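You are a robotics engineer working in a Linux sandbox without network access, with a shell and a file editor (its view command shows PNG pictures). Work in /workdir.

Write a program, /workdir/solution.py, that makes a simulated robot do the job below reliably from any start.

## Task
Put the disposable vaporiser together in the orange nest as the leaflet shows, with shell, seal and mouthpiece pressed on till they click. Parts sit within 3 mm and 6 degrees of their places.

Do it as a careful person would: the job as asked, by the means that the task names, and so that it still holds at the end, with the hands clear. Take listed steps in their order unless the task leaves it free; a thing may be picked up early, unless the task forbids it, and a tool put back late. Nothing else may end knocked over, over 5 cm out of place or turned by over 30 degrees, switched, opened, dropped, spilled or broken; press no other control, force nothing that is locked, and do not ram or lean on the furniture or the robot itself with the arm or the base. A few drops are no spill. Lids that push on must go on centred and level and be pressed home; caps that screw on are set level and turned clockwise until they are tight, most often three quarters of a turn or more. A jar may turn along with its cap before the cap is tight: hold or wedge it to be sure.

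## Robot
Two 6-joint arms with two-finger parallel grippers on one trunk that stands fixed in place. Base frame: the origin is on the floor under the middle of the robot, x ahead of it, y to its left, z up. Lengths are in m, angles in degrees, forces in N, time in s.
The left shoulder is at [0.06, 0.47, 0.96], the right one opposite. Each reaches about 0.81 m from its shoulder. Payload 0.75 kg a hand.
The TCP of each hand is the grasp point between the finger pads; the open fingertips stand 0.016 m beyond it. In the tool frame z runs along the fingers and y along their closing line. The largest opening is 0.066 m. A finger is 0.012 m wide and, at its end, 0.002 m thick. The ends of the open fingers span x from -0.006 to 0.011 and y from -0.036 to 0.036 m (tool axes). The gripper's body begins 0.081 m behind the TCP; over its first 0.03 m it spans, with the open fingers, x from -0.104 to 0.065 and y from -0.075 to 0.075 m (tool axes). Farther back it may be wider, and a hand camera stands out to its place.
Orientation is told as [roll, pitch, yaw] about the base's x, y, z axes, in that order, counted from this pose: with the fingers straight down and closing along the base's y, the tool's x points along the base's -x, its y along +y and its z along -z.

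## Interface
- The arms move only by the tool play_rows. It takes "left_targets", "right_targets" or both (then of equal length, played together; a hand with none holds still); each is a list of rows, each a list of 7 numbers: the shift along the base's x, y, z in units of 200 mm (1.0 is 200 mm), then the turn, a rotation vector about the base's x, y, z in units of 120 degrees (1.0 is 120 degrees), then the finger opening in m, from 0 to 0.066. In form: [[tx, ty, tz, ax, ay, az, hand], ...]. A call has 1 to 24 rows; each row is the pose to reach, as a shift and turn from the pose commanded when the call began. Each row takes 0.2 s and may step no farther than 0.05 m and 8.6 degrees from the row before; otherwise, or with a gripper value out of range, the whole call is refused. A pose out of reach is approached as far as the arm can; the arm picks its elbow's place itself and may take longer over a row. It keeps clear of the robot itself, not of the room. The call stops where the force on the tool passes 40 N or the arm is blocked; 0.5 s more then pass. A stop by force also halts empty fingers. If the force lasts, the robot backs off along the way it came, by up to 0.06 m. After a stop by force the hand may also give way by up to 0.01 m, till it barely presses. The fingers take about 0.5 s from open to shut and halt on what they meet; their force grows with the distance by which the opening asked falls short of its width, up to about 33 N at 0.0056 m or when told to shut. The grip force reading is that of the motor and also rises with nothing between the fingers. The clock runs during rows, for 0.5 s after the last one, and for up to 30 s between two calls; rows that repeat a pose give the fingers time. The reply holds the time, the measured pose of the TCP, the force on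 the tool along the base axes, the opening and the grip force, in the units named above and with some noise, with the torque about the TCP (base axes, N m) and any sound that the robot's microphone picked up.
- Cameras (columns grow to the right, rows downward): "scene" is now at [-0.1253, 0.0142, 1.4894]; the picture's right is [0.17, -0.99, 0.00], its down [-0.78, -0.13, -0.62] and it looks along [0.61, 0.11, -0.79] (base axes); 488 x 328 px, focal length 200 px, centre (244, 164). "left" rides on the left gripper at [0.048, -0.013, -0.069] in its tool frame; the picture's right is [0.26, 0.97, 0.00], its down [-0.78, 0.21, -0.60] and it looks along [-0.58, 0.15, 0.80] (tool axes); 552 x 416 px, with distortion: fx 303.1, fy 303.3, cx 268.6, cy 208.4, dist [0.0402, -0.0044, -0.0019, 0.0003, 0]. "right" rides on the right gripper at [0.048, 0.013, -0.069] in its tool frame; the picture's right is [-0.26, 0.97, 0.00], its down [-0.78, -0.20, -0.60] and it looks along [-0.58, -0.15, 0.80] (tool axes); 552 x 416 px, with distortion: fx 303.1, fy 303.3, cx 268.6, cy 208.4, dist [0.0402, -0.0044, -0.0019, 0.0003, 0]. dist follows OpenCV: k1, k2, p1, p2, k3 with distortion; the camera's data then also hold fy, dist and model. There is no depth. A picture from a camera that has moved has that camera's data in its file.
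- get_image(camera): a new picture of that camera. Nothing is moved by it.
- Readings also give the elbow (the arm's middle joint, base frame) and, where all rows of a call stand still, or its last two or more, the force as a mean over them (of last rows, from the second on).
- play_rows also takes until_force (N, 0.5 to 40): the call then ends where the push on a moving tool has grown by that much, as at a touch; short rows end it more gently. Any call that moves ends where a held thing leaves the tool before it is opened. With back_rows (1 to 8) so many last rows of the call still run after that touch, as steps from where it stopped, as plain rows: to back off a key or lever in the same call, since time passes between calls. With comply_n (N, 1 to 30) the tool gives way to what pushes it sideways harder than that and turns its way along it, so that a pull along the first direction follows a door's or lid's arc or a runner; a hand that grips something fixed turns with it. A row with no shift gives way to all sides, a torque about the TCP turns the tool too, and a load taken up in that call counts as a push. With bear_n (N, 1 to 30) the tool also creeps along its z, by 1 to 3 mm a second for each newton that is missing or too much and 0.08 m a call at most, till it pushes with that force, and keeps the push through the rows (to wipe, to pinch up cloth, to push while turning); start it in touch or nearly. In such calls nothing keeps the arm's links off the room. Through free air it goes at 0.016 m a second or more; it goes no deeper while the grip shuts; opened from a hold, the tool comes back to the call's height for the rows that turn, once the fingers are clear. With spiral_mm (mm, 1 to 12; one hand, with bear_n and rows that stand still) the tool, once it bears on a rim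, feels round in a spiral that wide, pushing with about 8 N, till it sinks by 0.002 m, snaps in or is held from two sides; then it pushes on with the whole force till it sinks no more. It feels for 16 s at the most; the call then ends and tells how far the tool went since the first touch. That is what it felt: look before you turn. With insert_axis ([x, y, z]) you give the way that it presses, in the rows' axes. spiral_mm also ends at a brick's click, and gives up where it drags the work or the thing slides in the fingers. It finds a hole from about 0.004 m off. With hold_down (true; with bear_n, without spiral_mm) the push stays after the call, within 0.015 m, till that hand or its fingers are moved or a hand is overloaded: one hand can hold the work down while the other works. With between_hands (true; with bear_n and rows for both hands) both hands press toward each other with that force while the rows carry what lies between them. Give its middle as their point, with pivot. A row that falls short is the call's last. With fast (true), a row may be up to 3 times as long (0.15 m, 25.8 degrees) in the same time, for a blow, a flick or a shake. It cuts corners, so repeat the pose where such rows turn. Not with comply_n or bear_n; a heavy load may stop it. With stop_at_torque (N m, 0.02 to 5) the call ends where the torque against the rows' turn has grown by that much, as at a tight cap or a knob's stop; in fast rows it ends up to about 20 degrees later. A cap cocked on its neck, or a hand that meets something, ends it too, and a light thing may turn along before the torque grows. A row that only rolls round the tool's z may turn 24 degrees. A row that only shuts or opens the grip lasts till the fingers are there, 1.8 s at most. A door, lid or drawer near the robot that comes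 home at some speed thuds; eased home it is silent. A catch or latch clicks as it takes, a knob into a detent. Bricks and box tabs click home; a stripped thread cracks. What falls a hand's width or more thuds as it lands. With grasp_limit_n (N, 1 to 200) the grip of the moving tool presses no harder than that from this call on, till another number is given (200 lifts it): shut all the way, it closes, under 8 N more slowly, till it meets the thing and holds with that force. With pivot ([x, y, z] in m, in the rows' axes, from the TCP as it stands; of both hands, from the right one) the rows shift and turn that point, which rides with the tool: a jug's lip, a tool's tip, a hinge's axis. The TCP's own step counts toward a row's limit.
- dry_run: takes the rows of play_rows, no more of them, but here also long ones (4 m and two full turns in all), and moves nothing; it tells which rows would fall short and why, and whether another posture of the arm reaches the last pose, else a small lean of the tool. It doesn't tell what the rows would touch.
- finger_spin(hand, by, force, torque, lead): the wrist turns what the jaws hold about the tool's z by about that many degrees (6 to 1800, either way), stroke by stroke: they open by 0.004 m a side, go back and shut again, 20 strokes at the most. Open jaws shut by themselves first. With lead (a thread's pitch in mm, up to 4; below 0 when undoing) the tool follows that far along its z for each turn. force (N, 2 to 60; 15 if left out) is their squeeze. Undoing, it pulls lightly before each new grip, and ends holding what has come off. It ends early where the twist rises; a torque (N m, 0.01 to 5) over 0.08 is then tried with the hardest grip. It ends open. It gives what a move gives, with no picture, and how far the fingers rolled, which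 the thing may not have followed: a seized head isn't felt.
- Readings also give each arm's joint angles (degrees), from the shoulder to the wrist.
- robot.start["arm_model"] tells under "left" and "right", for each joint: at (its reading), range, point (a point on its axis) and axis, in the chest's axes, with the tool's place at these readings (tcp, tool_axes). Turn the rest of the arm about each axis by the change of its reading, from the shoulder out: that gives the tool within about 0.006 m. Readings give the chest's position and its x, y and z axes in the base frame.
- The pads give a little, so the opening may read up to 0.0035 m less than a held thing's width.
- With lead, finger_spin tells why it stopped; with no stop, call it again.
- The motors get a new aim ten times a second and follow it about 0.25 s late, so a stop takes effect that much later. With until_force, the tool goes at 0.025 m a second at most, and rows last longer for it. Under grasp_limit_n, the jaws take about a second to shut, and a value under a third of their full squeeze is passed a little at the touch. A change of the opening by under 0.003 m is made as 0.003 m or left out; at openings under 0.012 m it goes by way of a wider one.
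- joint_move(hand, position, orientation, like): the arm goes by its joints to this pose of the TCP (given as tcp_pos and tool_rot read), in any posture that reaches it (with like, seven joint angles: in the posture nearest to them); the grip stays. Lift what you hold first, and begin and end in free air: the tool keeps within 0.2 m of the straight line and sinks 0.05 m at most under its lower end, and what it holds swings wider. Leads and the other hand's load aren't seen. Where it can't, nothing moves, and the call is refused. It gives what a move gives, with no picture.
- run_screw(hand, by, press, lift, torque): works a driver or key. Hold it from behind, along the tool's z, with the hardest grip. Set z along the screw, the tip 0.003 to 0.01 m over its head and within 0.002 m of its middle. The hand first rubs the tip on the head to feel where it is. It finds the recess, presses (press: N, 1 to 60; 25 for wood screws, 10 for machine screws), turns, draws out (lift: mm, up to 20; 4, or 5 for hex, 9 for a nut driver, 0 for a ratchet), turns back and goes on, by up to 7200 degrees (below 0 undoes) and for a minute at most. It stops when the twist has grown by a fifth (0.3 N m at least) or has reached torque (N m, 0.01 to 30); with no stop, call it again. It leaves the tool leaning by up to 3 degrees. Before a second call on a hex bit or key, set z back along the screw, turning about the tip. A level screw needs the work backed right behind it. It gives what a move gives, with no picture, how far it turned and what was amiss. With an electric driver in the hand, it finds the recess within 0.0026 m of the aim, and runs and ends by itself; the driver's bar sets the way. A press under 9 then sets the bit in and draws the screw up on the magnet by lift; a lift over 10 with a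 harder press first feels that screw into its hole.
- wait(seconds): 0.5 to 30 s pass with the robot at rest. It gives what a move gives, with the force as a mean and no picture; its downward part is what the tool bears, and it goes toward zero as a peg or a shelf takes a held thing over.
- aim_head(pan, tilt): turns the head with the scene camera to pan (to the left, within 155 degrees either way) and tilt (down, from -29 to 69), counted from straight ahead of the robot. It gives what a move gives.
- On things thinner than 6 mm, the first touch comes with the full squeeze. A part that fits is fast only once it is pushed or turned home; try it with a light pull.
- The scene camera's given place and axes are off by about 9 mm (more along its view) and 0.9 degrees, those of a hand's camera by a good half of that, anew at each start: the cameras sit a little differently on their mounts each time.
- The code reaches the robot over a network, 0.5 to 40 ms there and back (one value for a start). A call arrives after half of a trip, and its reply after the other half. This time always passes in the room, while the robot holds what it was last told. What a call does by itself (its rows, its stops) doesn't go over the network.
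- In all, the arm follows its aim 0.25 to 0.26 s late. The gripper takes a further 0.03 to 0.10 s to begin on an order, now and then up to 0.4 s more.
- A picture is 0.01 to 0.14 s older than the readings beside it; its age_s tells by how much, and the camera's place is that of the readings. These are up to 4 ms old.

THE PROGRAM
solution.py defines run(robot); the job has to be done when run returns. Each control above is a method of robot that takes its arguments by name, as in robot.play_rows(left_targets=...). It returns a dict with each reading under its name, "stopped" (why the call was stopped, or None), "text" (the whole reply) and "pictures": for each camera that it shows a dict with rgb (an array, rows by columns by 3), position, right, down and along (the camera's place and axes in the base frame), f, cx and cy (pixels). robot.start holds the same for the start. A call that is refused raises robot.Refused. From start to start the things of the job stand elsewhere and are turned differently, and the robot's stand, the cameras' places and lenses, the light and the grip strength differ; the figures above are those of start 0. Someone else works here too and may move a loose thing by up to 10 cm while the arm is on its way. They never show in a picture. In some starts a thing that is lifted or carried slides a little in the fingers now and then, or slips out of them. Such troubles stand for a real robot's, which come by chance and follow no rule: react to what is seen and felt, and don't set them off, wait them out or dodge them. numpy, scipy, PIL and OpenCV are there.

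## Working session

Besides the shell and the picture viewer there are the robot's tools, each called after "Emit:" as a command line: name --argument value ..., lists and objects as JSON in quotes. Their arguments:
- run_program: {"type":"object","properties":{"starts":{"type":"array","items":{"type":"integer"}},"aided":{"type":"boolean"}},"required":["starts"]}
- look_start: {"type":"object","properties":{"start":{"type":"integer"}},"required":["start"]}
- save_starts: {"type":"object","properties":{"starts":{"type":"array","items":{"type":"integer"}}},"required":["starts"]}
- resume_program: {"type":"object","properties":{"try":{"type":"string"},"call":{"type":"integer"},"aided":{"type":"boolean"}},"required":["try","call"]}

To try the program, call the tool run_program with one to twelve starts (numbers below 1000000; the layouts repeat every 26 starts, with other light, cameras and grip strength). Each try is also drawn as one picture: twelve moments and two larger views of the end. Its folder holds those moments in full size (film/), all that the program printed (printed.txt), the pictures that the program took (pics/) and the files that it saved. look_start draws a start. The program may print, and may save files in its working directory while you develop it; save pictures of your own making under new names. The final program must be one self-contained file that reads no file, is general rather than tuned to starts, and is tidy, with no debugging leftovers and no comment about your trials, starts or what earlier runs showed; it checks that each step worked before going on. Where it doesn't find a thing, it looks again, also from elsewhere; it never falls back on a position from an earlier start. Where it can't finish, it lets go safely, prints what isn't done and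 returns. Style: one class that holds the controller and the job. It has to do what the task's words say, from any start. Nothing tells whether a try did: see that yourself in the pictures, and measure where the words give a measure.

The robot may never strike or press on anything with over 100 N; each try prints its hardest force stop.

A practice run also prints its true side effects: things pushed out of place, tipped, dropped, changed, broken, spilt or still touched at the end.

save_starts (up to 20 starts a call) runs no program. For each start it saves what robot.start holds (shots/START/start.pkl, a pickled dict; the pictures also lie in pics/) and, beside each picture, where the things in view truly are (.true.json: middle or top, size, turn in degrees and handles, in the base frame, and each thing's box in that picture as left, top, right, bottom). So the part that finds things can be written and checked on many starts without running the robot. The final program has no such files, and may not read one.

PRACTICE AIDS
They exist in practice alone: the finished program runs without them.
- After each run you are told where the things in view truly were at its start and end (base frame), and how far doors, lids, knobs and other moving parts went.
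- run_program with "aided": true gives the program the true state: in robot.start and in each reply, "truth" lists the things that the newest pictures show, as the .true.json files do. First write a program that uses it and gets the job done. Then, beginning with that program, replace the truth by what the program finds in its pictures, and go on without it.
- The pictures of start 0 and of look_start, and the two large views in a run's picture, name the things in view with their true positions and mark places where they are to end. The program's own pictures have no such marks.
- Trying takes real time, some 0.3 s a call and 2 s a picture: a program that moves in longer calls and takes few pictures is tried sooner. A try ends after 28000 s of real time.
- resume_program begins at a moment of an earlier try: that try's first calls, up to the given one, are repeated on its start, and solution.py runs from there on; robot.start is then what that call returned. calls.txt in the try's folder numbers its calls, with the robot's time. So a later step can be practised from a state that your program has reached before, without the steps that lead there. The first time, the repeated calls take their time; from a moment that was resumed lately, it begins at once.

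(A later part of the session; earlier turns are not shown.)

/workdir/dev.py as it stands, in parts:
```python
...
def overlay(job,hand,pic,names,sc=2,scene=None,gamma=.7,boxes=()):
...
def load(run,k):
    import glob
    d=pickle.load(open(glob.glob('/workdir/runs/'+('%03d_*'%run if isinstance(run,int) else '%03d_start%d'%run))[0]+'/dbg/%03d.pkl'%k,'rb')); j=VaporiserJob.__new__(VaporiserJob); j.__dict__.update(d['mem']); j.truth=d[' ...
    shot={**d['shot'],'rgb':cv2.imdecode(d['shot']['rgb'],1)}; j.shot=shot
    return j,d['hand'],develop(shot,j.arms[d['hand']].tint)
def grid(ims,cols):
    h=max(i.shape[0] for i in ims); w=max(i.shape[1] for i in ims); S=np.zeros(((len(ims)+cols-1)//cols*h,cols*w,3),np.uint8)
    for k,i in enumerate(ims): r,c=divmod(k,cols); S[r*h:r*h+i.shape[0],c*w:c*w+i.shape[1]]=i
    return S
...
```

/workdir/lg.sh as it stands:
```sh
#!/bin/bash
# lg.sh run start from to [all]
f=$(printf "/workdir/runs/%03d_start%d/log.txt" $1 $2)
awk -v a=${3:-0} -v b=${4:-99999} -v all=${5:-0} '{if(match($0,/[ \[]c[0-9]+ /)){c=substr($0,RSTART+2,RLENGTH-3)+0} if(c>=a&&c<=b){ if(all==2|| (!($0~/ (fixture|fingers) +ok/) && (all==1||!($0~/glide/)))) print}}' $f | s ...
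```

Emit:
run_program --starts '[0,4,9,13,17,21]' --aided true

```text
start 0: the program ran to its end; ended at 1170 s after 545 calls; force stops 0; side effects: none; picture: runs/028_start0/film.png
truly, at the start (base frame, m): end cap middle [0.358, 0.033, 0.768], turned -46.0 degrees; filled core middle [0.52, 0.26, 0.806], turned -90.0 degrees; teal shell middle [0.44, 0.055, 0.772], turned 126.0 degrees; top seal middle [0.426, 0.169, 0.771], turned 45.0 degrees; mouthpiece middle [0.544, -0.092, 0.771], turned -144.0 degrees; emergency stop middle [0.633, -0.175, 0.843], slid to -0.0 (shut 0.0, open 0.009); counter zero key middle [0.64, -0.098, 0.825], slid to -0.0 (shut 0.0, open 0.005); belt stop key middle [0.64, -0.035, 0.825], slid to -0.0 (shut 0.0, open 0.005); belt start key middle [0.64, 0.028, 0.825], slid to -0.0 (shut 0.0, open 0.005)
truly, at the end (base frame, m): end cap middle [0.53, 0.13, 0.774], turned -90.0 degrees; teal shell middle [0.53, 0.13, 0.811], turned 89.0 degrees; mouthpiece middle [0.53, 0.13, 0.868], turned 90.0 degrees; test key middle [0.619, -0.347, 0.81], slid to -0.0 (shut 0.0, open 0.005); tester power switch middle [0.673, -0.347, 0.81], turned to 90.0 degrees (shut 0.0, open 90.0)
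truly, parts that move: emergency stop slides from 0 (shut) to 9 (open) mm: -0 at the start, -0 to -0 on the way, -0 at the end; counter zero key slides from 0 (shut) to 5 (open) mm: -0 at the start, -0 to -0 on the way, -0 at the end; belt stop key slides from 0 (shut) to 5 (open) mm: -0 at the start, -0 to -0 on the way, -0 at the end; belt start key slides from 0 (shut) to 5 (open) mm: -0 at the start, -0 to -0 on the way, -0 at the end; test key slides from 0 (shut) to 5 (open) mm: -0 at the start, -0 to -0 on the way, -0 at the end; tester power switch turns from 0 (shut) to 90 (open) degrees: 90 at the start, 90 to 90 on the way, 90 at the end; main switch of the belt turns from 0 (shut) to 90 (open) degrees: 90 at the start, 90 to 90 on the way, 90 at the end; middle right parts cabinet drawer slides from 0 (shut) to 125 (open) mm: 0 at the start, 0 to 0 on the way, 0 at the end
HITCH c93 pic30 test drop of the end cap
FALLEN end cap true [-56.  63.   8.] yaw-3 tilt0 ERR [-0.2  0.3  0. ] y-2 t0
HITCH c149 pic43 test drop of the core
FALLEN core true [-102.  163.    9.] yaw-116 tilt90 ERR [1.5 0.  0.6] y-1 t-3
  [c233 play_rows] heard: thud
HITCH c234 pic63 test drop of the shell
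FALLEN shell true [-82. -22.  12.] yaw103 tilt90 ERR [-0.1  0.   0.6] y0 t0
HITCH c258 pic70 the shell has slid in the fingers
  [c364 play_rows] heard: thud
HITCH c365 pic88 test drop of the seal
FALLEN seal true [-155.  111.   11.] yaw157 tilt0 ERR [ 0.9 -0.1 -0.2] y0 t0
HITCH c433 pic105 the mouthpiece has slid in the fingers
HITCH c463 pic111 test drop of the mouthpiece
FALLEN mouthpiece true [ -55. -172.   11.] yaw-47 tilt113 ERR [ 0.2 -0.3 -0.1] y-0 t-0
The vaporiser is put together.

start 4: the program ran to its end; ended at 1174 s after 537 calls; force stops 0; side effects: none; picture: runs/028_start4/film.png
truly, at the start (base frame, m): end cap middle [0.367, 0.092, 0.768], turned -52.0 degrees; filled core middle [0.42, 0.26, 0.806], turned -90.0 degrees; teal shell middle [0.45, -0.055, 0.772], turned -27.0 degrees; top seal middle [0.291, 0.001, 0.771], turned -102.0 degrees; mouthpiece middle [0.377, -0.164, 0.771], turned 116.0 degrees; belt start key middle [0.54, 0.028, 0.825], slid to -0.0 (shut 0.0, open 0.005); reject bin middle [0.61, 0.2, 0.802], turned -90.0 degrees; belt stop key middle [0.54, -0.035, 0.825], slid to -0.0 (shut 0.0, open 0.005); emergency stop middle [0.533, -0.175, 0.843], slid to -0.0 (shut 0.0, open 0.009); main switch of the belt middle [0.648, 0.028, 0.825], turned to 90.0 degrees (shut 0.0, open 90.0); top right parts cabinet drawer middle [0.725, 0.374, 0.929], slid to 0.0 (shut 0.0, open 0.125); counter zero key middle [0.54, -0.098, 0.825], slid to -0.0 (shut 0.0, open 0.005); middle right parts cabinet drawer middle [0.725, 0.374, 0.858], slid to 0.0 (shut 0.0, open 0.125); belt speed dial middle [0.648, -0.048, 0.825], turned to 70.0 degrees (shut 0.0, open 140.0); top third parts cabinet drawer middle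 [0.725, 0.471, 0.929], slid to 0.0 (shut 0.0, open 0.125); bottom right parts cabinet drawer middle [0.725, 0.374, 0.788], slid to 0.0 (shut 0.0, open 0.125)
truly, at the end (base frame, m): end cap middle [0.43, 0.13, 0.774], turned 90.0 degrees; teal shell middle [0.43, 0.13, 0.811], turned 90.0 degrees; mouthpiece middle [0.43, 0.13, 0.868], turned 90.0 degrees; test key middle [0.519, -0.347, 0.81], slid to -0.0 (shut 0.0, open 0.005); tester power switch middle [0.573, -0.347, 0.81], turned to 90.0 degrees (shut 0.0, open 90.0); emergency stop middle [0.533, -0.175, 0.843], slid to -0.0 (shut 0.0, open 0.009); top right parts cabinet drawer middle [0.725, 0.374, 0.929], slid to 0.0 (shut 0.0, open 0.125); top third parts cabinet drawer middle [0.725, 0.471, 0.929], slid to 0.0 (shut 0.0, open 0.125)
truly, parts that move: belt start key slides from 0 (shut) to 5 (open) mm: -0 at the start, -0 to -0 on the way, -0 at the end; belt stop key slides from 0 (shut) to 5 (open) mm: -0 at the start, -0 to -0 on the way, -0 at the end; emergency stop slides from 0 (shut) to 9 (open) mm: -0 at the start, -0 to -0 on the way, -0 at the end; main switch of the belt turns from 0 (shut) to 90 (open) degrees: 90 at the start, 90 to 90 on the way, 90 at the end; top right parts cabinet drawer slides from 0 (shut) to 125 (open) mm: 0 at the start, 0 to 0 on the way, 0 at the end; counter zero key slides from 0 (shut) to 5 (open) mm: -0 at the start, -0 to -0 on the way, -0 at the end; middle right parts cabinet drawer slides from 0 (shut) to 125 (open) mm: 0 at the start, 0 to 0 on the way, 0 at the end; belt speed dial turns from 0 (shut) to 140 (open) degrees: 70 at the start, 70 to 70 on the way, 70 at the end
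HITCH c91 pic29 test drop of the end cap
FALLEN end cap true [-57.   9.   8.] yaw-78 tilt0 ERR [0.  0.5 0.2] y0 t1
HITCH c147 pic42 test drop of the core
FALLEN core true [-104.  -35.    9.] yaw-116 tilt87 ERR [ 0.7 -0.8  0.7] y-1 t-0
HITCH c190 pic53 the shell is not where it was
HITCH c211 pic58 test drop of the shell
FALLEN shell true [-56. 112.  12.] yaw-2 tilt90 ERR [-0.   0.4  0.7] y-1 t-0
  [c314 play_rows] heard: thud
HITCH c315 pic76 test drop of the seal
FALLEN seal true [ -56. -256.   10.] yaw-30 tilt90 ERR [1.  1.5 0.3] y1 t2
  [c448 play_rows] heard: thud
HITCH c449 pic105 test drop of the mouthpiece
FALLEN mouthpiece true [ 25. -86.  11.] yaw-146 tilt113 ERR [-0.5 -0.6  0. ] y-1 t0
HITCH c471 pic112 the mouthpiece has slid in the fingers
HITCH c502 pic119 the mouthpiece has slid in the fingers
The vaporiser is put together.

start 9: the program ran to its end; ended at 1106 s after 535 calls; force stops 0; side effects: none; picture: runs/028_start9/film.png
truly, at the start (base frame, m): end cap middle [0.362, 0.008, 0.768], turned -152.0 degrees; filled core middle [0.42, 0.21, 0.806], turned -90.0 degrees; teal shell middle [0.391, -0.162, 0.772], turned 63.0 degrees; top seal middle [0.35, 0.108, 0.771], turned 146.0 degrees; mouthpiece middle [0.369, -0.069, 0.771], turned -136.0 degrees; emergency stop middle [0.533, -0.225, 0.843], slid to -0.0 (shut 0.0, open 0.009); counter zero key middle [0.54, -0.148, 0.825], slid to -0.0 (shut 0.0, open 0.005); belt stop key middle [0.54, -0.085, 0.825], slid to -0.0 (shut 0.0, open 0.005); belt start key middle [0.54, -0.022, 0.825], slid to -0.0 (shut 0.0, open 0.005); reject bin middle [0.61, 0.15, 0.802], turned -90.0 degrees; belt speed dial middle [0.648, -0.098, 0.825], turned to 70.0 degrees (shut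 0.0, open 140.0); bench lamp switch middle [0.648, -0.174, 0.825], turned to 90.0 degrees (shut 0.0, open 90.0); main switch of the belt middle [0.648, -0.022, 0.825], turned to 90.0 degrees (shut 0.0, open 90.0); top right parts cabinet drawer middle [0.725, 0.324, 0.929], slid to 0.0 (shut 0.0, open 0.125); call lamp switch middle [0.648, -0.25, 0.825], turned to 0.0 degrees (shut 0.0, open 90.0); middle right parts cabinet drawer middle [0.725, 0.324, 0.858], slid to 0.0 (shut 0.0, open 0.125)
truly, at the end (base frame, m): end cap middle [0.43, 0.08, 0.774], turned -91.0 degrees; teal shell middle [0.43, 0.08, 0.811], turned 89.0 degrees; mouthpiece middle [0.43, 0.08, 0.868], turned -91.0 degrees; test key middle [0.519, -0.397, 0.81], slid to -0.0 (shut 0.0, open 0.005); tester power switch middle [0.573, -0.397, 0.81], turned to 90.0 degrees (shut 0.0, open 90.0); emergency stop middle [0.533, -0.225, 0.843], slid to -0.0 (shut 0.0, open 0.009); top third parts cabinet drawer middle [0.725, 0.421, 0.929], slid to 0.0 (shut 0.0, open 0.125); call lamp switch middle [0.648, -0.25, 0.825], turned to 0.0 degrees (shut 0.0, open 90.0)
truly, parts that move: emergency stop slides from 0 (shut) to 9 (open) mm: -0 at the start, -0 to -0 on the way, -0 at the end; counter zero key slides from 0 (shut) to 5 (open) mm: -0 at the start, -0 to -0 on the way, -0 at the end; belt stop key slides from 0 (shut) to 5 (open) mm: -0 at the start, -0 to -0 on the way, -0 at the end; belt start key slides from 0 (shut) to 5 (open) mm: -0 at the start, -0 to -0 on the way, -0 at the end; belt speed dial turns from 0 (shut) to 140 (open) degrees: 70 at the start, 70 to 70 on the way, 70 at the end; bench lamp switch turns from 0 (shut) to 90 (open) degrees: 90 at the start, 90 to 90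 on the way, 90 at the end; main switch of the belt turns from 0 (shut) to 90 (open) degrees: 90 at the start, 90 to 90 on the way, 90 at the end; top right parts cabinet drawer slides from 0 (shut) to 125 (open) mm: 0 at the start, 0 to 0 on the way, 0 at the end
HITCH c93 pic30 test drop of the end cap
FALLEN end cap true [-80.  68.   8.] yaw-161 tilt0 ERR [ 0.2 -0.5  0.2] y-0 t1
HITCH c148 pic43 test drop of the core
FALLEN core true [-71. 103.   9.] yaw-89 tilt87 ERR [ 3.  -0.5 -5.6] y2 t-12
HITCH c191 pic53 the core is not where it was
HITCH c246 pic66 test drop of the shell
FALLEN shell true [-94. -82.  12.] yaw80 tilt90 ERR [-0.5 -0.5  0.7] y-0 t0
HITCH c369 pic90 test drop of the seal
FALLEN seal true [ -9. 238.  10.] yaw134 tilt90 ERR [ 0.4  0.5 -0. ] y-0 t1
HITCH c470 pic114 test drop of the mouthpiece
FALLEN mouthpiece true [-80. 105.  11.] yaw85 tilt113 ERR [ 0.3 -0.2 -0.1] y1 t-0
The vaporiser is put together.

start 13: the program ran to its end; ended at 1507 s after 524 calls; force stops 0; side effects: none; picture: runs/028_start13/film.png
truly, at the start (base frame, m): end cap middle [0.301, 0.201, 0.768], turned -85.0 degrees; filled core middle [0.42, 0.26, 0.806], turned -90.0 degrees; teal shell middle [0.421, 0.01, 0.772], turned -130.0 degrees; top seal middle [0.356, 0.181, 0.771], turned 113.0 degrees; mouthpiece middle [0.351, -0.093, 0.771], turned -109.0 degrees; top right parts cabinet drawer middle [0.725, 0.374, 0.929], slid to 0.0 (shut 0.0, open 0.125); reject bin middle [0.61, 0.2, 0.802], turned -90.0 degrees; top third parts cabinet drawer middle [0.725, 0.471, 0.929], slid to 0.0 (shut 0.0, open 0.125); middle right parts cabinet drawer middle [0.725, 0.374, 0.858], slid to 0.0 (shut 0.0, open 0.125); belt stop key middle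 [0.54, -0.035, 0.825], slid to -0.0 (shut 0.0, open 0.005); belt start key middle [0.54, 0.028, 0.825], slid to -0.0 (shut 0.0, open 0.005); middle third parts cabinet drawer middle [0.725, 0.471, 0.858], slid to 0.0 (shut 0.0, open 0.125); counter zero key middle [0.54, -0.098, 0.825], slid to -0.0 (shut 0.0, open 0.005); bottom right parts cabinet drawer middle [0.725, 0.374, 0.788], slid to 0.0 (shut 0.0, open 0.125); emergency stop middle [0.533, -0.175, 0.843], slid to -0.0 (shut 0.0, open 0.009); top second parts cabinet drawer middle [0.725, 0.569, 0.929], slid to 0.0 (shut 0.0, open 0.125)
truly, at the end (base frame, m): end cap middle [0.43, 0.13, 0.774], turned 90.0 degrees; filled core middle [0.431, 0.129, 0.812], turned 90.0 degrees; teal shell middle [0.369, 0.208, 0.779], turned -140.0 degrees; top seal middle [0.356, 0.181, 0.771], turned 113.0 degrees; mouthpiece middle [0.351, -0.093, 0.771], turned -109.0 degrees; test key middle [0.519, -0.347, 0.81], slid to -0.0 (shut 0.0, open 0.005); tester power switch middle [0.573, -0.347, 0.81], turned to 90.0 degrees (shut 0.0, open 90.0); emergency stop middle [0.533, -0.175, 0.843], slid to -0.0 (shut 0.0, open 0.009); top right parts cabinet drawer middle [0.725, 0.374, 0.929], slid to 0.0 (shut 0.0, open 0.125); top third parts cabinet drawer middle [0.725, 0.471, 0.929], slid to 0.0 (shut 0.0, open 0.125)
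truly, parts that move: top right parts cabinet drawer slides from 0 (shut) to 125 (open) mm: 0 at the start, 0 to 0 on the way, 0 at the end; top third parts cabinet drawer slides from 0 (shut) to 125 (open) mm: 0 at the start, 0 to 0 on the way, 0 at the end; middle right parts cabinet drawer slides from 0 (shut) to 125 (open) mm: 0 at the start, 0 to 0 on the way, 0 at the end; belt stop key slides from 0 (shut) to 5 (open) mm: -0 at the start, -0 to -0 on the way, -0 at the end; belt start key slides from 0 (shut) to 5 (open) mm: -0 at the start, -0 to -0 on the way, -0 at the end; middle third parts cabinet drawer slides from 0 (shut) to 125 (open) mm: 0 at the start, 0 to 0 on the way, 0 at the end; counter zero key slides from 0 (shut) to 5 (open) mm: -0 at the start, -0 to -0 on the way, -0 at the end; bottom right parts cabinet drawer slides from 0 (shut) to 125 (open) mm: 0 at the start, 0 to 0 on the way, 0 at the end
where it was
HITCH c235 pic64 the shell is not where it was
HITCH c241 pic66 the shell is not where it was
HITCH c247 pic68 the shell is not where it was
HITCH c253 pic70 the shell is not where it was
HITCH c259 pic72 the shell is not where it was
HITCH c265 pic74 the shell is not where it was
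HITCH c271 pic76 the shell is not where it was
HITCH c277 pic78 the shell is not where it was
HITCH c283 pic80 the shell is not where it was
HITCH c289 pic82 the shell is not where it was
HITCH c295 pic84 the shell is not where it was
HITCH c301 pic86 the shell is not where it was
HITCH c307 pic88 the shell is not where it was
HITCH c313 pic90 the shell is not where it was
HITCH c319 pic92 the shell is not where it was
HITCH c325 pic94 the shell is not where it was
HITCH c331 pic96 the shell is not where it was
HITCH c337 pic98 the shell is not where it was
HITCH c343 pic100 the shell is not where it was
HITCH c349 pic102 the shell is not where it was
HITCH c355 pic104 the shell is not where it was
HITCH c361 pic106 the shell is not where it was
HITCH c367 pic108 the shell is not where it was
HITCH c373 pic110 the shell is not where it was
HITCH c379 pic112 the shell is not where it was
HITCH c385 pic114 the shell is not where it was
HITCH c391 pic116 the shell is not where it was
HITCH c397 pic118 the shell is not where it was
HITCH c403 pic120 the shell is not where it was
HITCH c409 pic122 the shell is not where it was
HITCH c415 pic124 the shell is not where it was
HITCH c421 pic126 the shell is not where it was
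HITCH c427 pic128 the shell is not where it was
HITCH c433 pic130 the shell is not where it was
HITCH c439 pic132 the shell is not where it was
HITCH c445 pic134 the shell is not where it was
HITCH c451 pic136 the shell is not where it was
HITCH c457 pic138 the shell is not where it was
HITCH c463 pic140 the shell is not where it was
HITCH c469 pic142 the shell is not where it was
HITCH c475 pic144 the shell is not where it was
HITCH c481 pic146 the shell is not where it was
HITCH c487 pic148 the shell is not where it was
HITCH c493 pic150 the shell is not where it was
HITCH c499 pic152 the shell is not where it was
HITCH c505 pic154 the shell is not where it was
HITCH c511 pic156 the shell is not where it was
HITCH c517 pic158 the shell is not where it was
HITCH c523 pic160 the shell is not where it was
Stopped, as test drop of the end cap, test drop of the core, test drop of the shell, the shell is not where it was.
Not fitted: shell, seal, mouthpiece.

start 17: the program ran to its end; ended at 1208 s after 573 calls; force stops 0; side effects: none; picture: runs/028_start17/film.png
truly, at the start (base frame, m): end cap middle [0.368, 0.135, 0.768], turned 18.0 degrees; filled core middle [0.47, 0.21, 0.806], turned -90.0 degrees; teal shell middle [0.381, -0.082, 0.772], turned 43.0 degrees; top seal middle [0.409, 0.07, 0.771], turned -22.0 degrees; mouthpiece middle [0.36, 0.0, 0.771], turned 173.0 degrees; belt stop key middle [0.59, -0.085, 0.825], slid to -0.0 (shut 0.0, open 0.005); belt start key middle [0.59, -0.022, 0.825], slid to -0.0 (shut 0.0, open 0.005); counter zero key middle [0.59, -0.148, 0.825], slid to -0.0 (shut 0.0, open 0.005); emergency stop middle [0.583, -0.225, 0.843], slid to -0.0 (shut 0.0, open 0.009); belt speed dial middle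 [0.698, -0.098, 0.825], turned to 70.0 degrees (shut 0.0, open 140.0); main switch of the belt middle [0.698, -0.022, 0.825], turned to 90.0 degrees (shut 0.0, open 90.0); bench lamp switch middle [0.698, -0.174, 0.825], turned to 90.0 degrees (shut 0.0, open 90.0); call lamp switch middle [0.698, -0.25, 0.825], turned to 0.0 degrees (shut 0.0, open 90.0); test key middle [0.569, -0.397, 0.81], slid to -0.0 (shut 0.0, open 0.005); reject bin middle [0.66, 0.15, 0.802], turned -90.0 degrees
truly, at the end (base frame, m): end cap middle [0.48, 0.08, 0.774], turned -90.0 degrees; teal shell middle [0.48, 0.08, 0.811], turned 90.0 degrees; mouthpiece middle [0.48, 0.08, 0.868], turned 90.0 degrees; test key middle [0.569, -0.397, 0.81], slid to -0.0 (shut 0.0, open 0.005); emergency stop middle [0.583, -0.225, 0.843], slid to -0.0 (shut 0.0, open 0.009); tester power switch middle [0.623, -0.397, 0.81], turned to 90.0 degrees (shut 0.0, open 90.0)
truly, parts that move: belt stop key slides from 0 (shut) to 5 (open) mm: -0 at the start, -0 to -0 on the way, -0 at the end; belt start key slides from 0 (shut) to 5 (open) mm: -0 at the start, -0 to -0 on the way, -0 at the end; counter zero key slides from 0 (shut) to 5 (open) mm: -0 at the start, -0 to -0 on the way, -0 at the end; emergency stop slides from 0 (shut) to 9 (open) mm: -0 at the start, -0 to -0 on the way, -0 at the end; belt speed dial turns from 0 (shut) to 140 (open) degrees: 70 at the start, 70 to 70 on the way, 70 at the end; main switch of the belt turns from 0 (shut) to 90 (open) degrees: 90 at the start, 90 to 90 on the way, 90 at the end; bench lamp switch turns from 0 (shut) to 90 (open) degrees: 90 at the start, 90 to 90 on the way, 90 at the end; call lamp switch turns from 0 (shut) to 90 (open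) degrees: 0 at the start, 0 to 0 on the way, 0 at the end
HITCH c83 pic28 test drop of the end cap
FALLEN end cap true [-80.  72.   8.] yaw5 tilt0 ERR [-0.   0.3  0.2] y1 t0
HITCH c140 pic41 test drop of the core
FALLEN core true [ -74. -103.   40.] yaw-84 tilt0 ERR [-0.4  0.4  0.1] y-0 t0
HITCH c199 pic55 test drop of the shell
FALLEN shell true [ -85. -119.   13.] yaw34 tilt90 ERR [-0.8  0.6 -0.5] y-1 t-0
HITCH c209 pic58 the shell is not where it was
HITCH c367 pic85 test drop of the seal
FALLEN seal true [-76.  49.  10.] yaw1 tilt90 ERR [-0.2  0.4 -0. ] y-0 t-0
  [c490 play_rows] heard: thud
HITCH c491 pic114 test drop of the mouthpiece
FALLEN mouthpiece true [-53. 116.  11.] yaw62 tilt113 ERR [-0.1  1.6 -3.9] y1 t-2
The vaporiser is put together.

start 21: the program ran to its end; ended at 1538 s after 669 calls; force stops 0; side effects: none; picture: runs/028_start21/film.png
truly, at the start (base frame, m): end cap middle [0.531, 0.045, 0.768], turned 18.0 degrees; filled core middle [0.52, 0.26, 0.806], turned -90.0 degrees; teal shell middle [0.572, 0.265, 0.772], turned 24.0 degrees; top seal middle [0.438, -0.103, 0.771], turned 15.0 degrees; mouthpiece middle [0.432, -0.041, 0.771], turned -80.0 degrees; emergency stop middle [0.633, -0.175, 0.843], slid to -0.0 (shut 0.0, open 0.009); counter zero key middle [0.64, -0.098, 0.825], slid to -0.0 (shut 0.0, open 0.005); belt stop key middle [0.64, -0.035, 0.825], slid to -0.0 (shut 0.0, open 0.005); belt start key middle [0.64, 0.028, 0.825], slid to -0.0 (shut 0.0, open 0.005); test key middle [0.619, -0.347, 0.81], slid to -0.0 (shut 0.0, open 0.005); bench lamp switch middle [0.748, -0.124, 0.825], turned to 90.0 degrees (shut 0.0, open 90.0); belt speed dial middle [0.748, -0.048, 0.825], turned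 to 70.0 degrees (shut 0.0, open 140.0); tester power switch middle [0.673, -0.347, 0.81], turned to 90.0 degrees (shut 0.0, open 90.0); call lamp switch middle [0.748, -0.2, 0.825], turned to 0.0 degrees (shut 0.0, open 90.0)
truly, at the end (base frame, m): end cap middle [0.53, 0.13, 0.774], turned -90.0 degrees; teal shell middle [0.53, 0.13, 0.811], turned 90.0 degrees; mouthpiece middle [0.53, 0.13, 0.868], turned -90.0 degrees; test key middle [0.619, -0.347, 0.81], slid to -0.0 (shut 0.0, open 0.005); tester power switch middle [0.673, -0.347, 0.81], turned to 90.0 degrees (shut 0.0, open 90.0)
truly, parts that move: emergency stop slides from 0 (shut) to 9 (open) mm: -0 at the start, -0 to -0 on the way, -0 at the end; counter zero key slides from 0 (shut) to 5 (open) mm: -0 at the start, -0 to -0 on the way, -0 at the end; belt stop key slides from 0 (shut) to 5 (open) mm: -0 at the start, -0 to -0 on the way, -0 at the end; belt start key slides from 0 (shut) to 5 (open) mm: -0 at the start, -0 to -0 on the way, -0 at the end; test key slides from 0 (shut) to 5 (open) mm: -0 at the start, -0 to -0 on the way, -0 at the end; bench lamp switch turns from 0 (shut) to 90 (open) degrees: 90 at the start, 90 to 90 on the way, 90 at the end; belt speed dial turns from 0 (shut) to 140 (open) degrees: 70 at the start, 70 to 70 on the way, 70 at the end; tester power switch turns from 0 (shut) to 90 (open) degrees: 90 at the start, 90 to 90 on the way, 90 at the end
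HITCH c71 pic25 the end cap is not where it was
HITCH c91 pic30 test drop of the end cap
FALLEN end cap true [ -70. -160.    8.] yaw-45 tilt0 ERR [ 0.4 -0.6 -0.2] y-0 t1
HITCH c110 pic35 the end cap has slid in the fingers
HITCH c184 pic49 test drop of the core
FALLEN core true [-47. -31.  22.] yaw-62 tilt68 ERR [-0.1 -0.4  0.7] y-0 t3
HITCH c334 pic97 test drop of the shell
FALLEN shell true [-77. -60.  12.] yaw40 tilt90 ERR [0.1 0.1 0.7] y-0 t-0
HITCH c458 pic121 test drop of the seal
FALLEN seal true [-44. -22.  14.] yaw107 tilt49 ERR [ 0.  -2.   2.9] y1 t83
HITCH c583 pic150 test drop of the mouthpiece
FALLEN mouthpiece true [-46. -52.  11.] yaw115 tilt114 ERR [ 0.6  0.4 -1.9] y1 t-0
The vaporiser is put together.
```

```bash
cd /workdir; ./lg.sh 28 13 205 250 0 | cut -c1-190; grep -h CARRY runs/028_*/log.txt | awk '{n=NF; printf "%s:%s/%s/%s ", substr($2,1,4),$(n-3),$(n-2),$(n-1)}'; echo; python sm.py 28
```

```text
 pic57 c206 l shell ok n251 q0.55 m0.28 s2.9 [-0.8 2.4 1.4 -0.3 -0.1 -0.2] ERR [-0.2 0 0.] y-0 t-0
 CARRY shell z 61 232 91 rows56
HITCH c211 pic57 test drop of the shell
CK core call 211 clock 530
LOCATE core c211 t530 pic57 None at [0 0 52.] tilt0
 pic58 c217 l core ok n186 q0.87 m0.68 s2.6 [-0.3 -1 -0.9 0.3 0.1 0.2] || n178 q0.90 m0.70 s0.4 [-0.3 -1 -1.1 0.9 0.3 0.6] ERR [-0.7 -0.1 0.5] y-0 t0
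CK shell call 217 clock 549
LOCATE shell c217 t549 pic58 None at [-75.9 87.2 89.] tilt99
SEARCH c217 t549 pic58 
 pic59 c219 l shell ok n241 q0.46 m0.38 s0.5 [0.8 1.5 0.4 0.1 -0.2 0.9] ERR [-2.1 0.6 -6.6] y0 t0
FALLEN shell true [-61 78 19.] yaw-140 tilt90 ERR [-2.1 0.6 -6.6] y0 t0
TAKE shell c219 t554 pic59 None at [-63.1 78.6 12.4] tilt90
 grasp left lean0 w40 q[39 26 111 1 43 -9.]
 pic60 c223 l core ok n140 q0.85 m0.68 s2.4 [-0.6 0.3 0 -0.1 -0.7 -0.5] ERR [-1.2 0.4 0.2] y0 t1
 pic60 c223 l shell BAD n226 q0.31 m0.23 s2.6 [0.2 -0.6 -0.3 -0.6 -0.2 -0.] || n227 q0.35 m0.25 s1.5 [-0.9 4.6 4.1 -0.1 -1.1 1.6] ERR [-2.1 0.6 -6.6] y0 t0
HITCH c223 pic60 the shell is not where it was
LOCATE shell c223 t572 pic60 None at [-63.1 78.6 12.4] tilt90
SEARCH c223 t572 pic60 
 pic61 c226 l shell ok n247 q0.69 m0.52 s0.5 [-0.1 0 -0.1 0.2 0.1 0.1] ERR [-0.9 0 -6.6] y0 t-0
FALLEN shell true [-61 78 19.] yaw-140 tilt90 ERR [-0.9 0 -6.6] y0 t-0
TAKE shell c226 t577 pic61 None at [-61.9 78 12.4] tilt90
 grasp left lean0 w40 q[39 26 111 1 44 -9.]
 pic62 c229 l core ok n144 q0.85 m0.67 s1.5 [-0.2 0.1 0.2 -0.2 -0.3 -0.3] ERR [-1.1 0.2 0.1] y0 t1
 pic62 c229 l shell BAD n225 q0.32 m0.26 s2.7 [-0.7 0.3 0.3 0.4 0.2 0.] || n228 q0.35 m0.24 s1.2 [-0.8 3.4 3 0.1 -1.2 1.8] ERR [-0.9 -0.1 -6.6] y0 t-0
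HITCH c229 pic62 the shell is not where it was
LOCATE shell c229 t590 pic62 None at [-61.9 77.9 12.4] tilt90
SEARCH c229 t590 pic62 
 pic63 c232 l shell ok n248 q0.68 m0.50 s0.9 [-0.1 0.1 -0.3 0.2 0.3 -0.] ERR [-1.1 0.1 -6.5] y0 t-0
FALLEN shell true [-61 78 19.] yaw-140 tilt90 ERR [-1.1 0.1 -6.5] y0 t-0
TAKE shell c232 t595 pic63 None at [-62.1 78.1 12.5] tilt90
 grasp left lean0 w40 q[39 26 111 1 44 -9.]
 pic64 c235 l core ok n145 q0.86 m0.69 s0.9 [-0.1 0.1 0.1 0 -0.2 -0.1] ERR [-1 0.1 0.1] y0 t1
 pic64 c235 l shell BAD n224 q0.33 m0.27 s2.6 [-0.6 0.3 0.3 0.3 0.2 0.1] || n226 q0.36 m0.25 s1.1 [-0.8 3.5 3 0.1 -1.3 1.8] ERR [-1.1 0.1 -6.5] y0 t-0
HITCH c235 pic64 the shell is not where it was
LOCATE shell c235 t607 pic64 None at [-62.1 78.1 12.5] tilt90
SEARCH c235 t607 pic64 
 pic65 c238 l shell ok n251 q0.71 m0.52 s0.8 [0 0.1 -0.3 0.2 0.1 -0.] ERR [-1 0.1 -6.5] y0 t-0
FALLEN shell true [-61 78 19.] yaw-140 tilt90 ERR [-1 0.1 -6.5] y0 t-0
TAKE shell c238 t613 pic65 None at [-62 78.1 12.5] tilt90
 grasp left lean0 w40 q[39 26 111 1 44 -9.]
 pic66 c241 l core ok n144 q0.86 m0.69 s1.1 [0 0.1 0.1 -0.1 -0.2 -0.1] ERR [-1 0 0.] y-0 t1
 pic66 c241 l shell BAD n226 q0.33 m0.26 s2.7 [-0.7 0.4 0.2 0.2 0.1 0.1] || n223 q0.35 m0.25 s1.4 [-0.9 3.4 3.1 0.1 -1.2 1.7] ERR [-1 0.1 -6.5] y0 t-0
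HITCH c241 pic66 the shell is not where it was
LOCATE shell c241 t626 pic66 None at [-62 78.1 12.5] tilt90
SEARCH c241 t626 pic66 
 pic67 c244 l shell ok n252 q0.68 m0.51 s1.0 [-0.1 0.1 -0.3 0.2 0.2 -0.] ERR [-1 0.1 -6.4] y0 t-0
FALLEN shell true [-61 78 19.] yaw-140 tilt90 ERR [-1 0.1 -6.4] y0 t-0
TAKE shell c244 t632 pic67 None at [-62 78.1 12.6] tilt90
 grasp left lean0 w40 q[39 26 111 1 44 -9.]
 pic68 c247 l core ok n148 q0.88 m0.71 s0.6 [0 0.1 0.1 -0.1 -0.1 -0.] ERR [-0.9 -0.1 0.] y-0 t1
 pic68 c247 l shell BAD n223 q0.33 m0.26 s3.2 [-0.8 0.3 0.4 0.4 0.2 0.] || n224 q0.35 m0.24 s1.1 [-0.8 3.5 2.9 0.2 -1.3 1.9] ERR [-1 0.1 -6.4] y0 t-0
HITCH c247 pic68 the shell is not where it was
LOCATE shell c247 t644 pic68 None at [-62 78.1 12.6] tilt90
SEARCH c247 t644 pic68 
 pic69 c250 l shell ok n251 q0.69 m0.51 s0.6 [0 0 -0.1 0.1 0.2 -0.] ERR [-1 0 -6.6] y0 t-0
FALLEN shell true [-61 78 19.] yaw-140 tilt90 ERR [-1 0 -6.6] y0 t-0
TAKE shell c250 t650 pic69 None at [-62 78 12.4] tilt90
 grasp left lean0 w40 q[39 26 111 1 44 -9.]
end:60/81/47 core:57/125/77 shel:71/124/37 shel:46/56/37 shel:62/184/137 seal:59/159/117 mout:66/131/110 mout:64/171/134 end:58/78/47 core:57/125/77 shel:61/232/91 end:59/79/47 core:95/116/98 core:90/110/77 shel:65/184/138 seal:62/82/38 seal:64/156/117 mout:59/77/36 mout:64/167/135 end:59/78/37 end:59/80/47 core:96/146/120 core:72/136/77 shel:66/155/77 shel:64/164/37 shel:65/183/138 seal:67/145/35 seal:53/80/38 seal:63/151/117 mout:68/121/36 mout:66/172/135 end:58/78/47 core:96/118/83 core:55/125/77 shel:64/166/88 shel:66/183/138 seal:54/80/38 seal:61/150/117 mout:69/236/135 end:58/80/47 core:62/150/77 shel:62/106/92 shel:60/84/37 shel:66/183/137 seal:63/127/38 seal:62/151/117 mout:62/127/92 mout:57/170/134 
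  0 s |endc:s.T!...!.Hs.T....I.(.L. |core:.T....H |endc:. |core:s.T....d.Ls.T!....I.(.ooL. |shel:s.T....<thud>H |core:. |shel:s.T....d*Hd.Ls.T....I.(.(.oL.P..<snap>. |seal:s.T....<thud>H |shel:. |seal:s.T.!..!.I.(.L.P..<snap>. |mout:s.T....Hd!.Ls.T....H |seal:. |mout:s.T....d.Ls.T...*I*(.L.P..<snap>. maxF13
  4 s |endc:s.T....Hs.T....I.(.L. |core:.T....H |endc:. |core:s.T....I.(.L. |shel:s.TxHs.T....H |core:. |shel:s.T....I.(.(.oL.P..<snap>. |seal:s.T....<thud>H |shel:. |seal:s.T....d.Ls.T....d.Ls.T....I.(.L.P..<snap>. |mout:s.T....<thud>H |seal:. |mout:s.T....Hd.Ls.T..x.I*HI.(.L.P..<snap>. maxF11
  9 s |endc:s.T....Hs.T....I.(.L. |core:.T....H |endc:*T*...I.(.L. |core:s.T*Hs.T....I.(.L. |shel:s.T....H |core:. |shel:s.T....d.Ls.T....I.(.(.oL.P..<snap>. |seal:s.T....H |shel:. |seal:s.T....d.Ls.T....I.(.L.P..<snap>. |mout:s.T....H |seal:. |mout:s.T..!..I.(.L.P..<snap>. maxF13
 13 s |endc:s.T....Hs.T....I.(.L. |core:.T....H |endc:. |core:s.T....I.(.L. |shel:s.T....H |core:. |shel:s.TxHs.TxHs.TxHs.TxHs.TxHs.TxHs.TxHs.TxHs.TxHs.TxHs.TxHs.TxHs.TxHs.TxHs.TxHs.TxHs.TxHs.TxHs.TxHs.TxHs.TxHs.TxHs.TxHs.TxHs.TxHs.TxHs.TxHs.TxHs.TxHs.TxHs.TxHs.TxHs.TxHs.TxHs.TxHs.TxHs.TxHs.TxHs.TxHs.TxHs.TxHs.TxHs.TxHs.TxHs.TxHs.TxHs.TxHs.TxHs.TxHs.TxHs.TxH maxF8
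 17 s |endc:s.T....Hs.T....I.(.L. |core:.T....H |endc:. |core:s.T....I.(.L. |shel:s!.T....H |core:. |shel:s.TxHs.T....d.Ls.T....I.(.ooO.(.oL.P..<snap>. |seal:s.T....H |shel:. |seal:s.T....d.Ls.T....d.Ls.T....I*(.L.P..<snap>. |mout:s.T....<thud>H |seal:. |mout:s.T*...d.Ls.T....I.(.L.P..<snap>. maxF12
 21 s |endc:s.TxHs.T....Hs.T....Hd*Ls.T....I.(.L. |core:.T....H |endc:. |core:s!.T....I*(.oL. |shel:s.T....H |core:. |shel:s.T.!.!.!.d.Ls.T....I.(.(.oL.P..<snap>* |seal:s.T....H |shel:. |seal:s.T*...d.Ls.T....d.Ls.T....I.(.L.P..<snap>. |mout:s.T....H |seal:. |mout:s.T....d.Ls.T..!..I.(.L.P..<snap>. maxF11
```

```bash
cd /workdir; cat z2.py | head -20; export OMP_NUM_THREADS=1; python - <<'EOF'
from dev import *
ims=[]
for k in (59,60,61,62):
    j,h,p=load((28,13),k); im=overlay(j,h,p,[],sc=1); ims.append(im)
cv2.imwrite('v/a.png',grid(ims,2))
EOF
```

```text
# z2.py name zoom run:start:k ... : firm fit (top) and slack fit (bottom)
from dev import *
name=sys.argv[1]; sc=float(sys.argv[2]); A=[];B=[]
for a in sys.argv[3:]:
    r,s,k=map(int,a.split(':')[:3]); j,h,p=load((r,s),k)
    for n in ['fixture']+[n for n in('core','shell') if n in j.home][-1:]: j.measure(h,p,n)
    c=project(p,j.in_view(h,name)[None,:3,3])[0]*sc; W=1200//max(len(sys.argv)-3,2); H=min(W,500)
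    for L in(A,B):
        if L is B: j.doubt(name,SLIPPED if j.holder[name] else play_at_rest(name,j.where(name),7,12))
        f=j.match(h,p,name); S=j.scene(h); S[name]=(S[name][0],f.pose)
        im=overlay(j,h,p,[name],sc=sc,gamma=.6,scene=S); im=cv2.getRectSubPix(im,(W,H),tuple(map(float,c))); cv2.putText(im,a+h[0]+' q%.2f m%.2f'%(f.quality,f.merit),(4,16),0,.5,(0,255,255),1); L.append(im)
cv2.imwrite('v/a.png',grid(A+B,len(A)))
```

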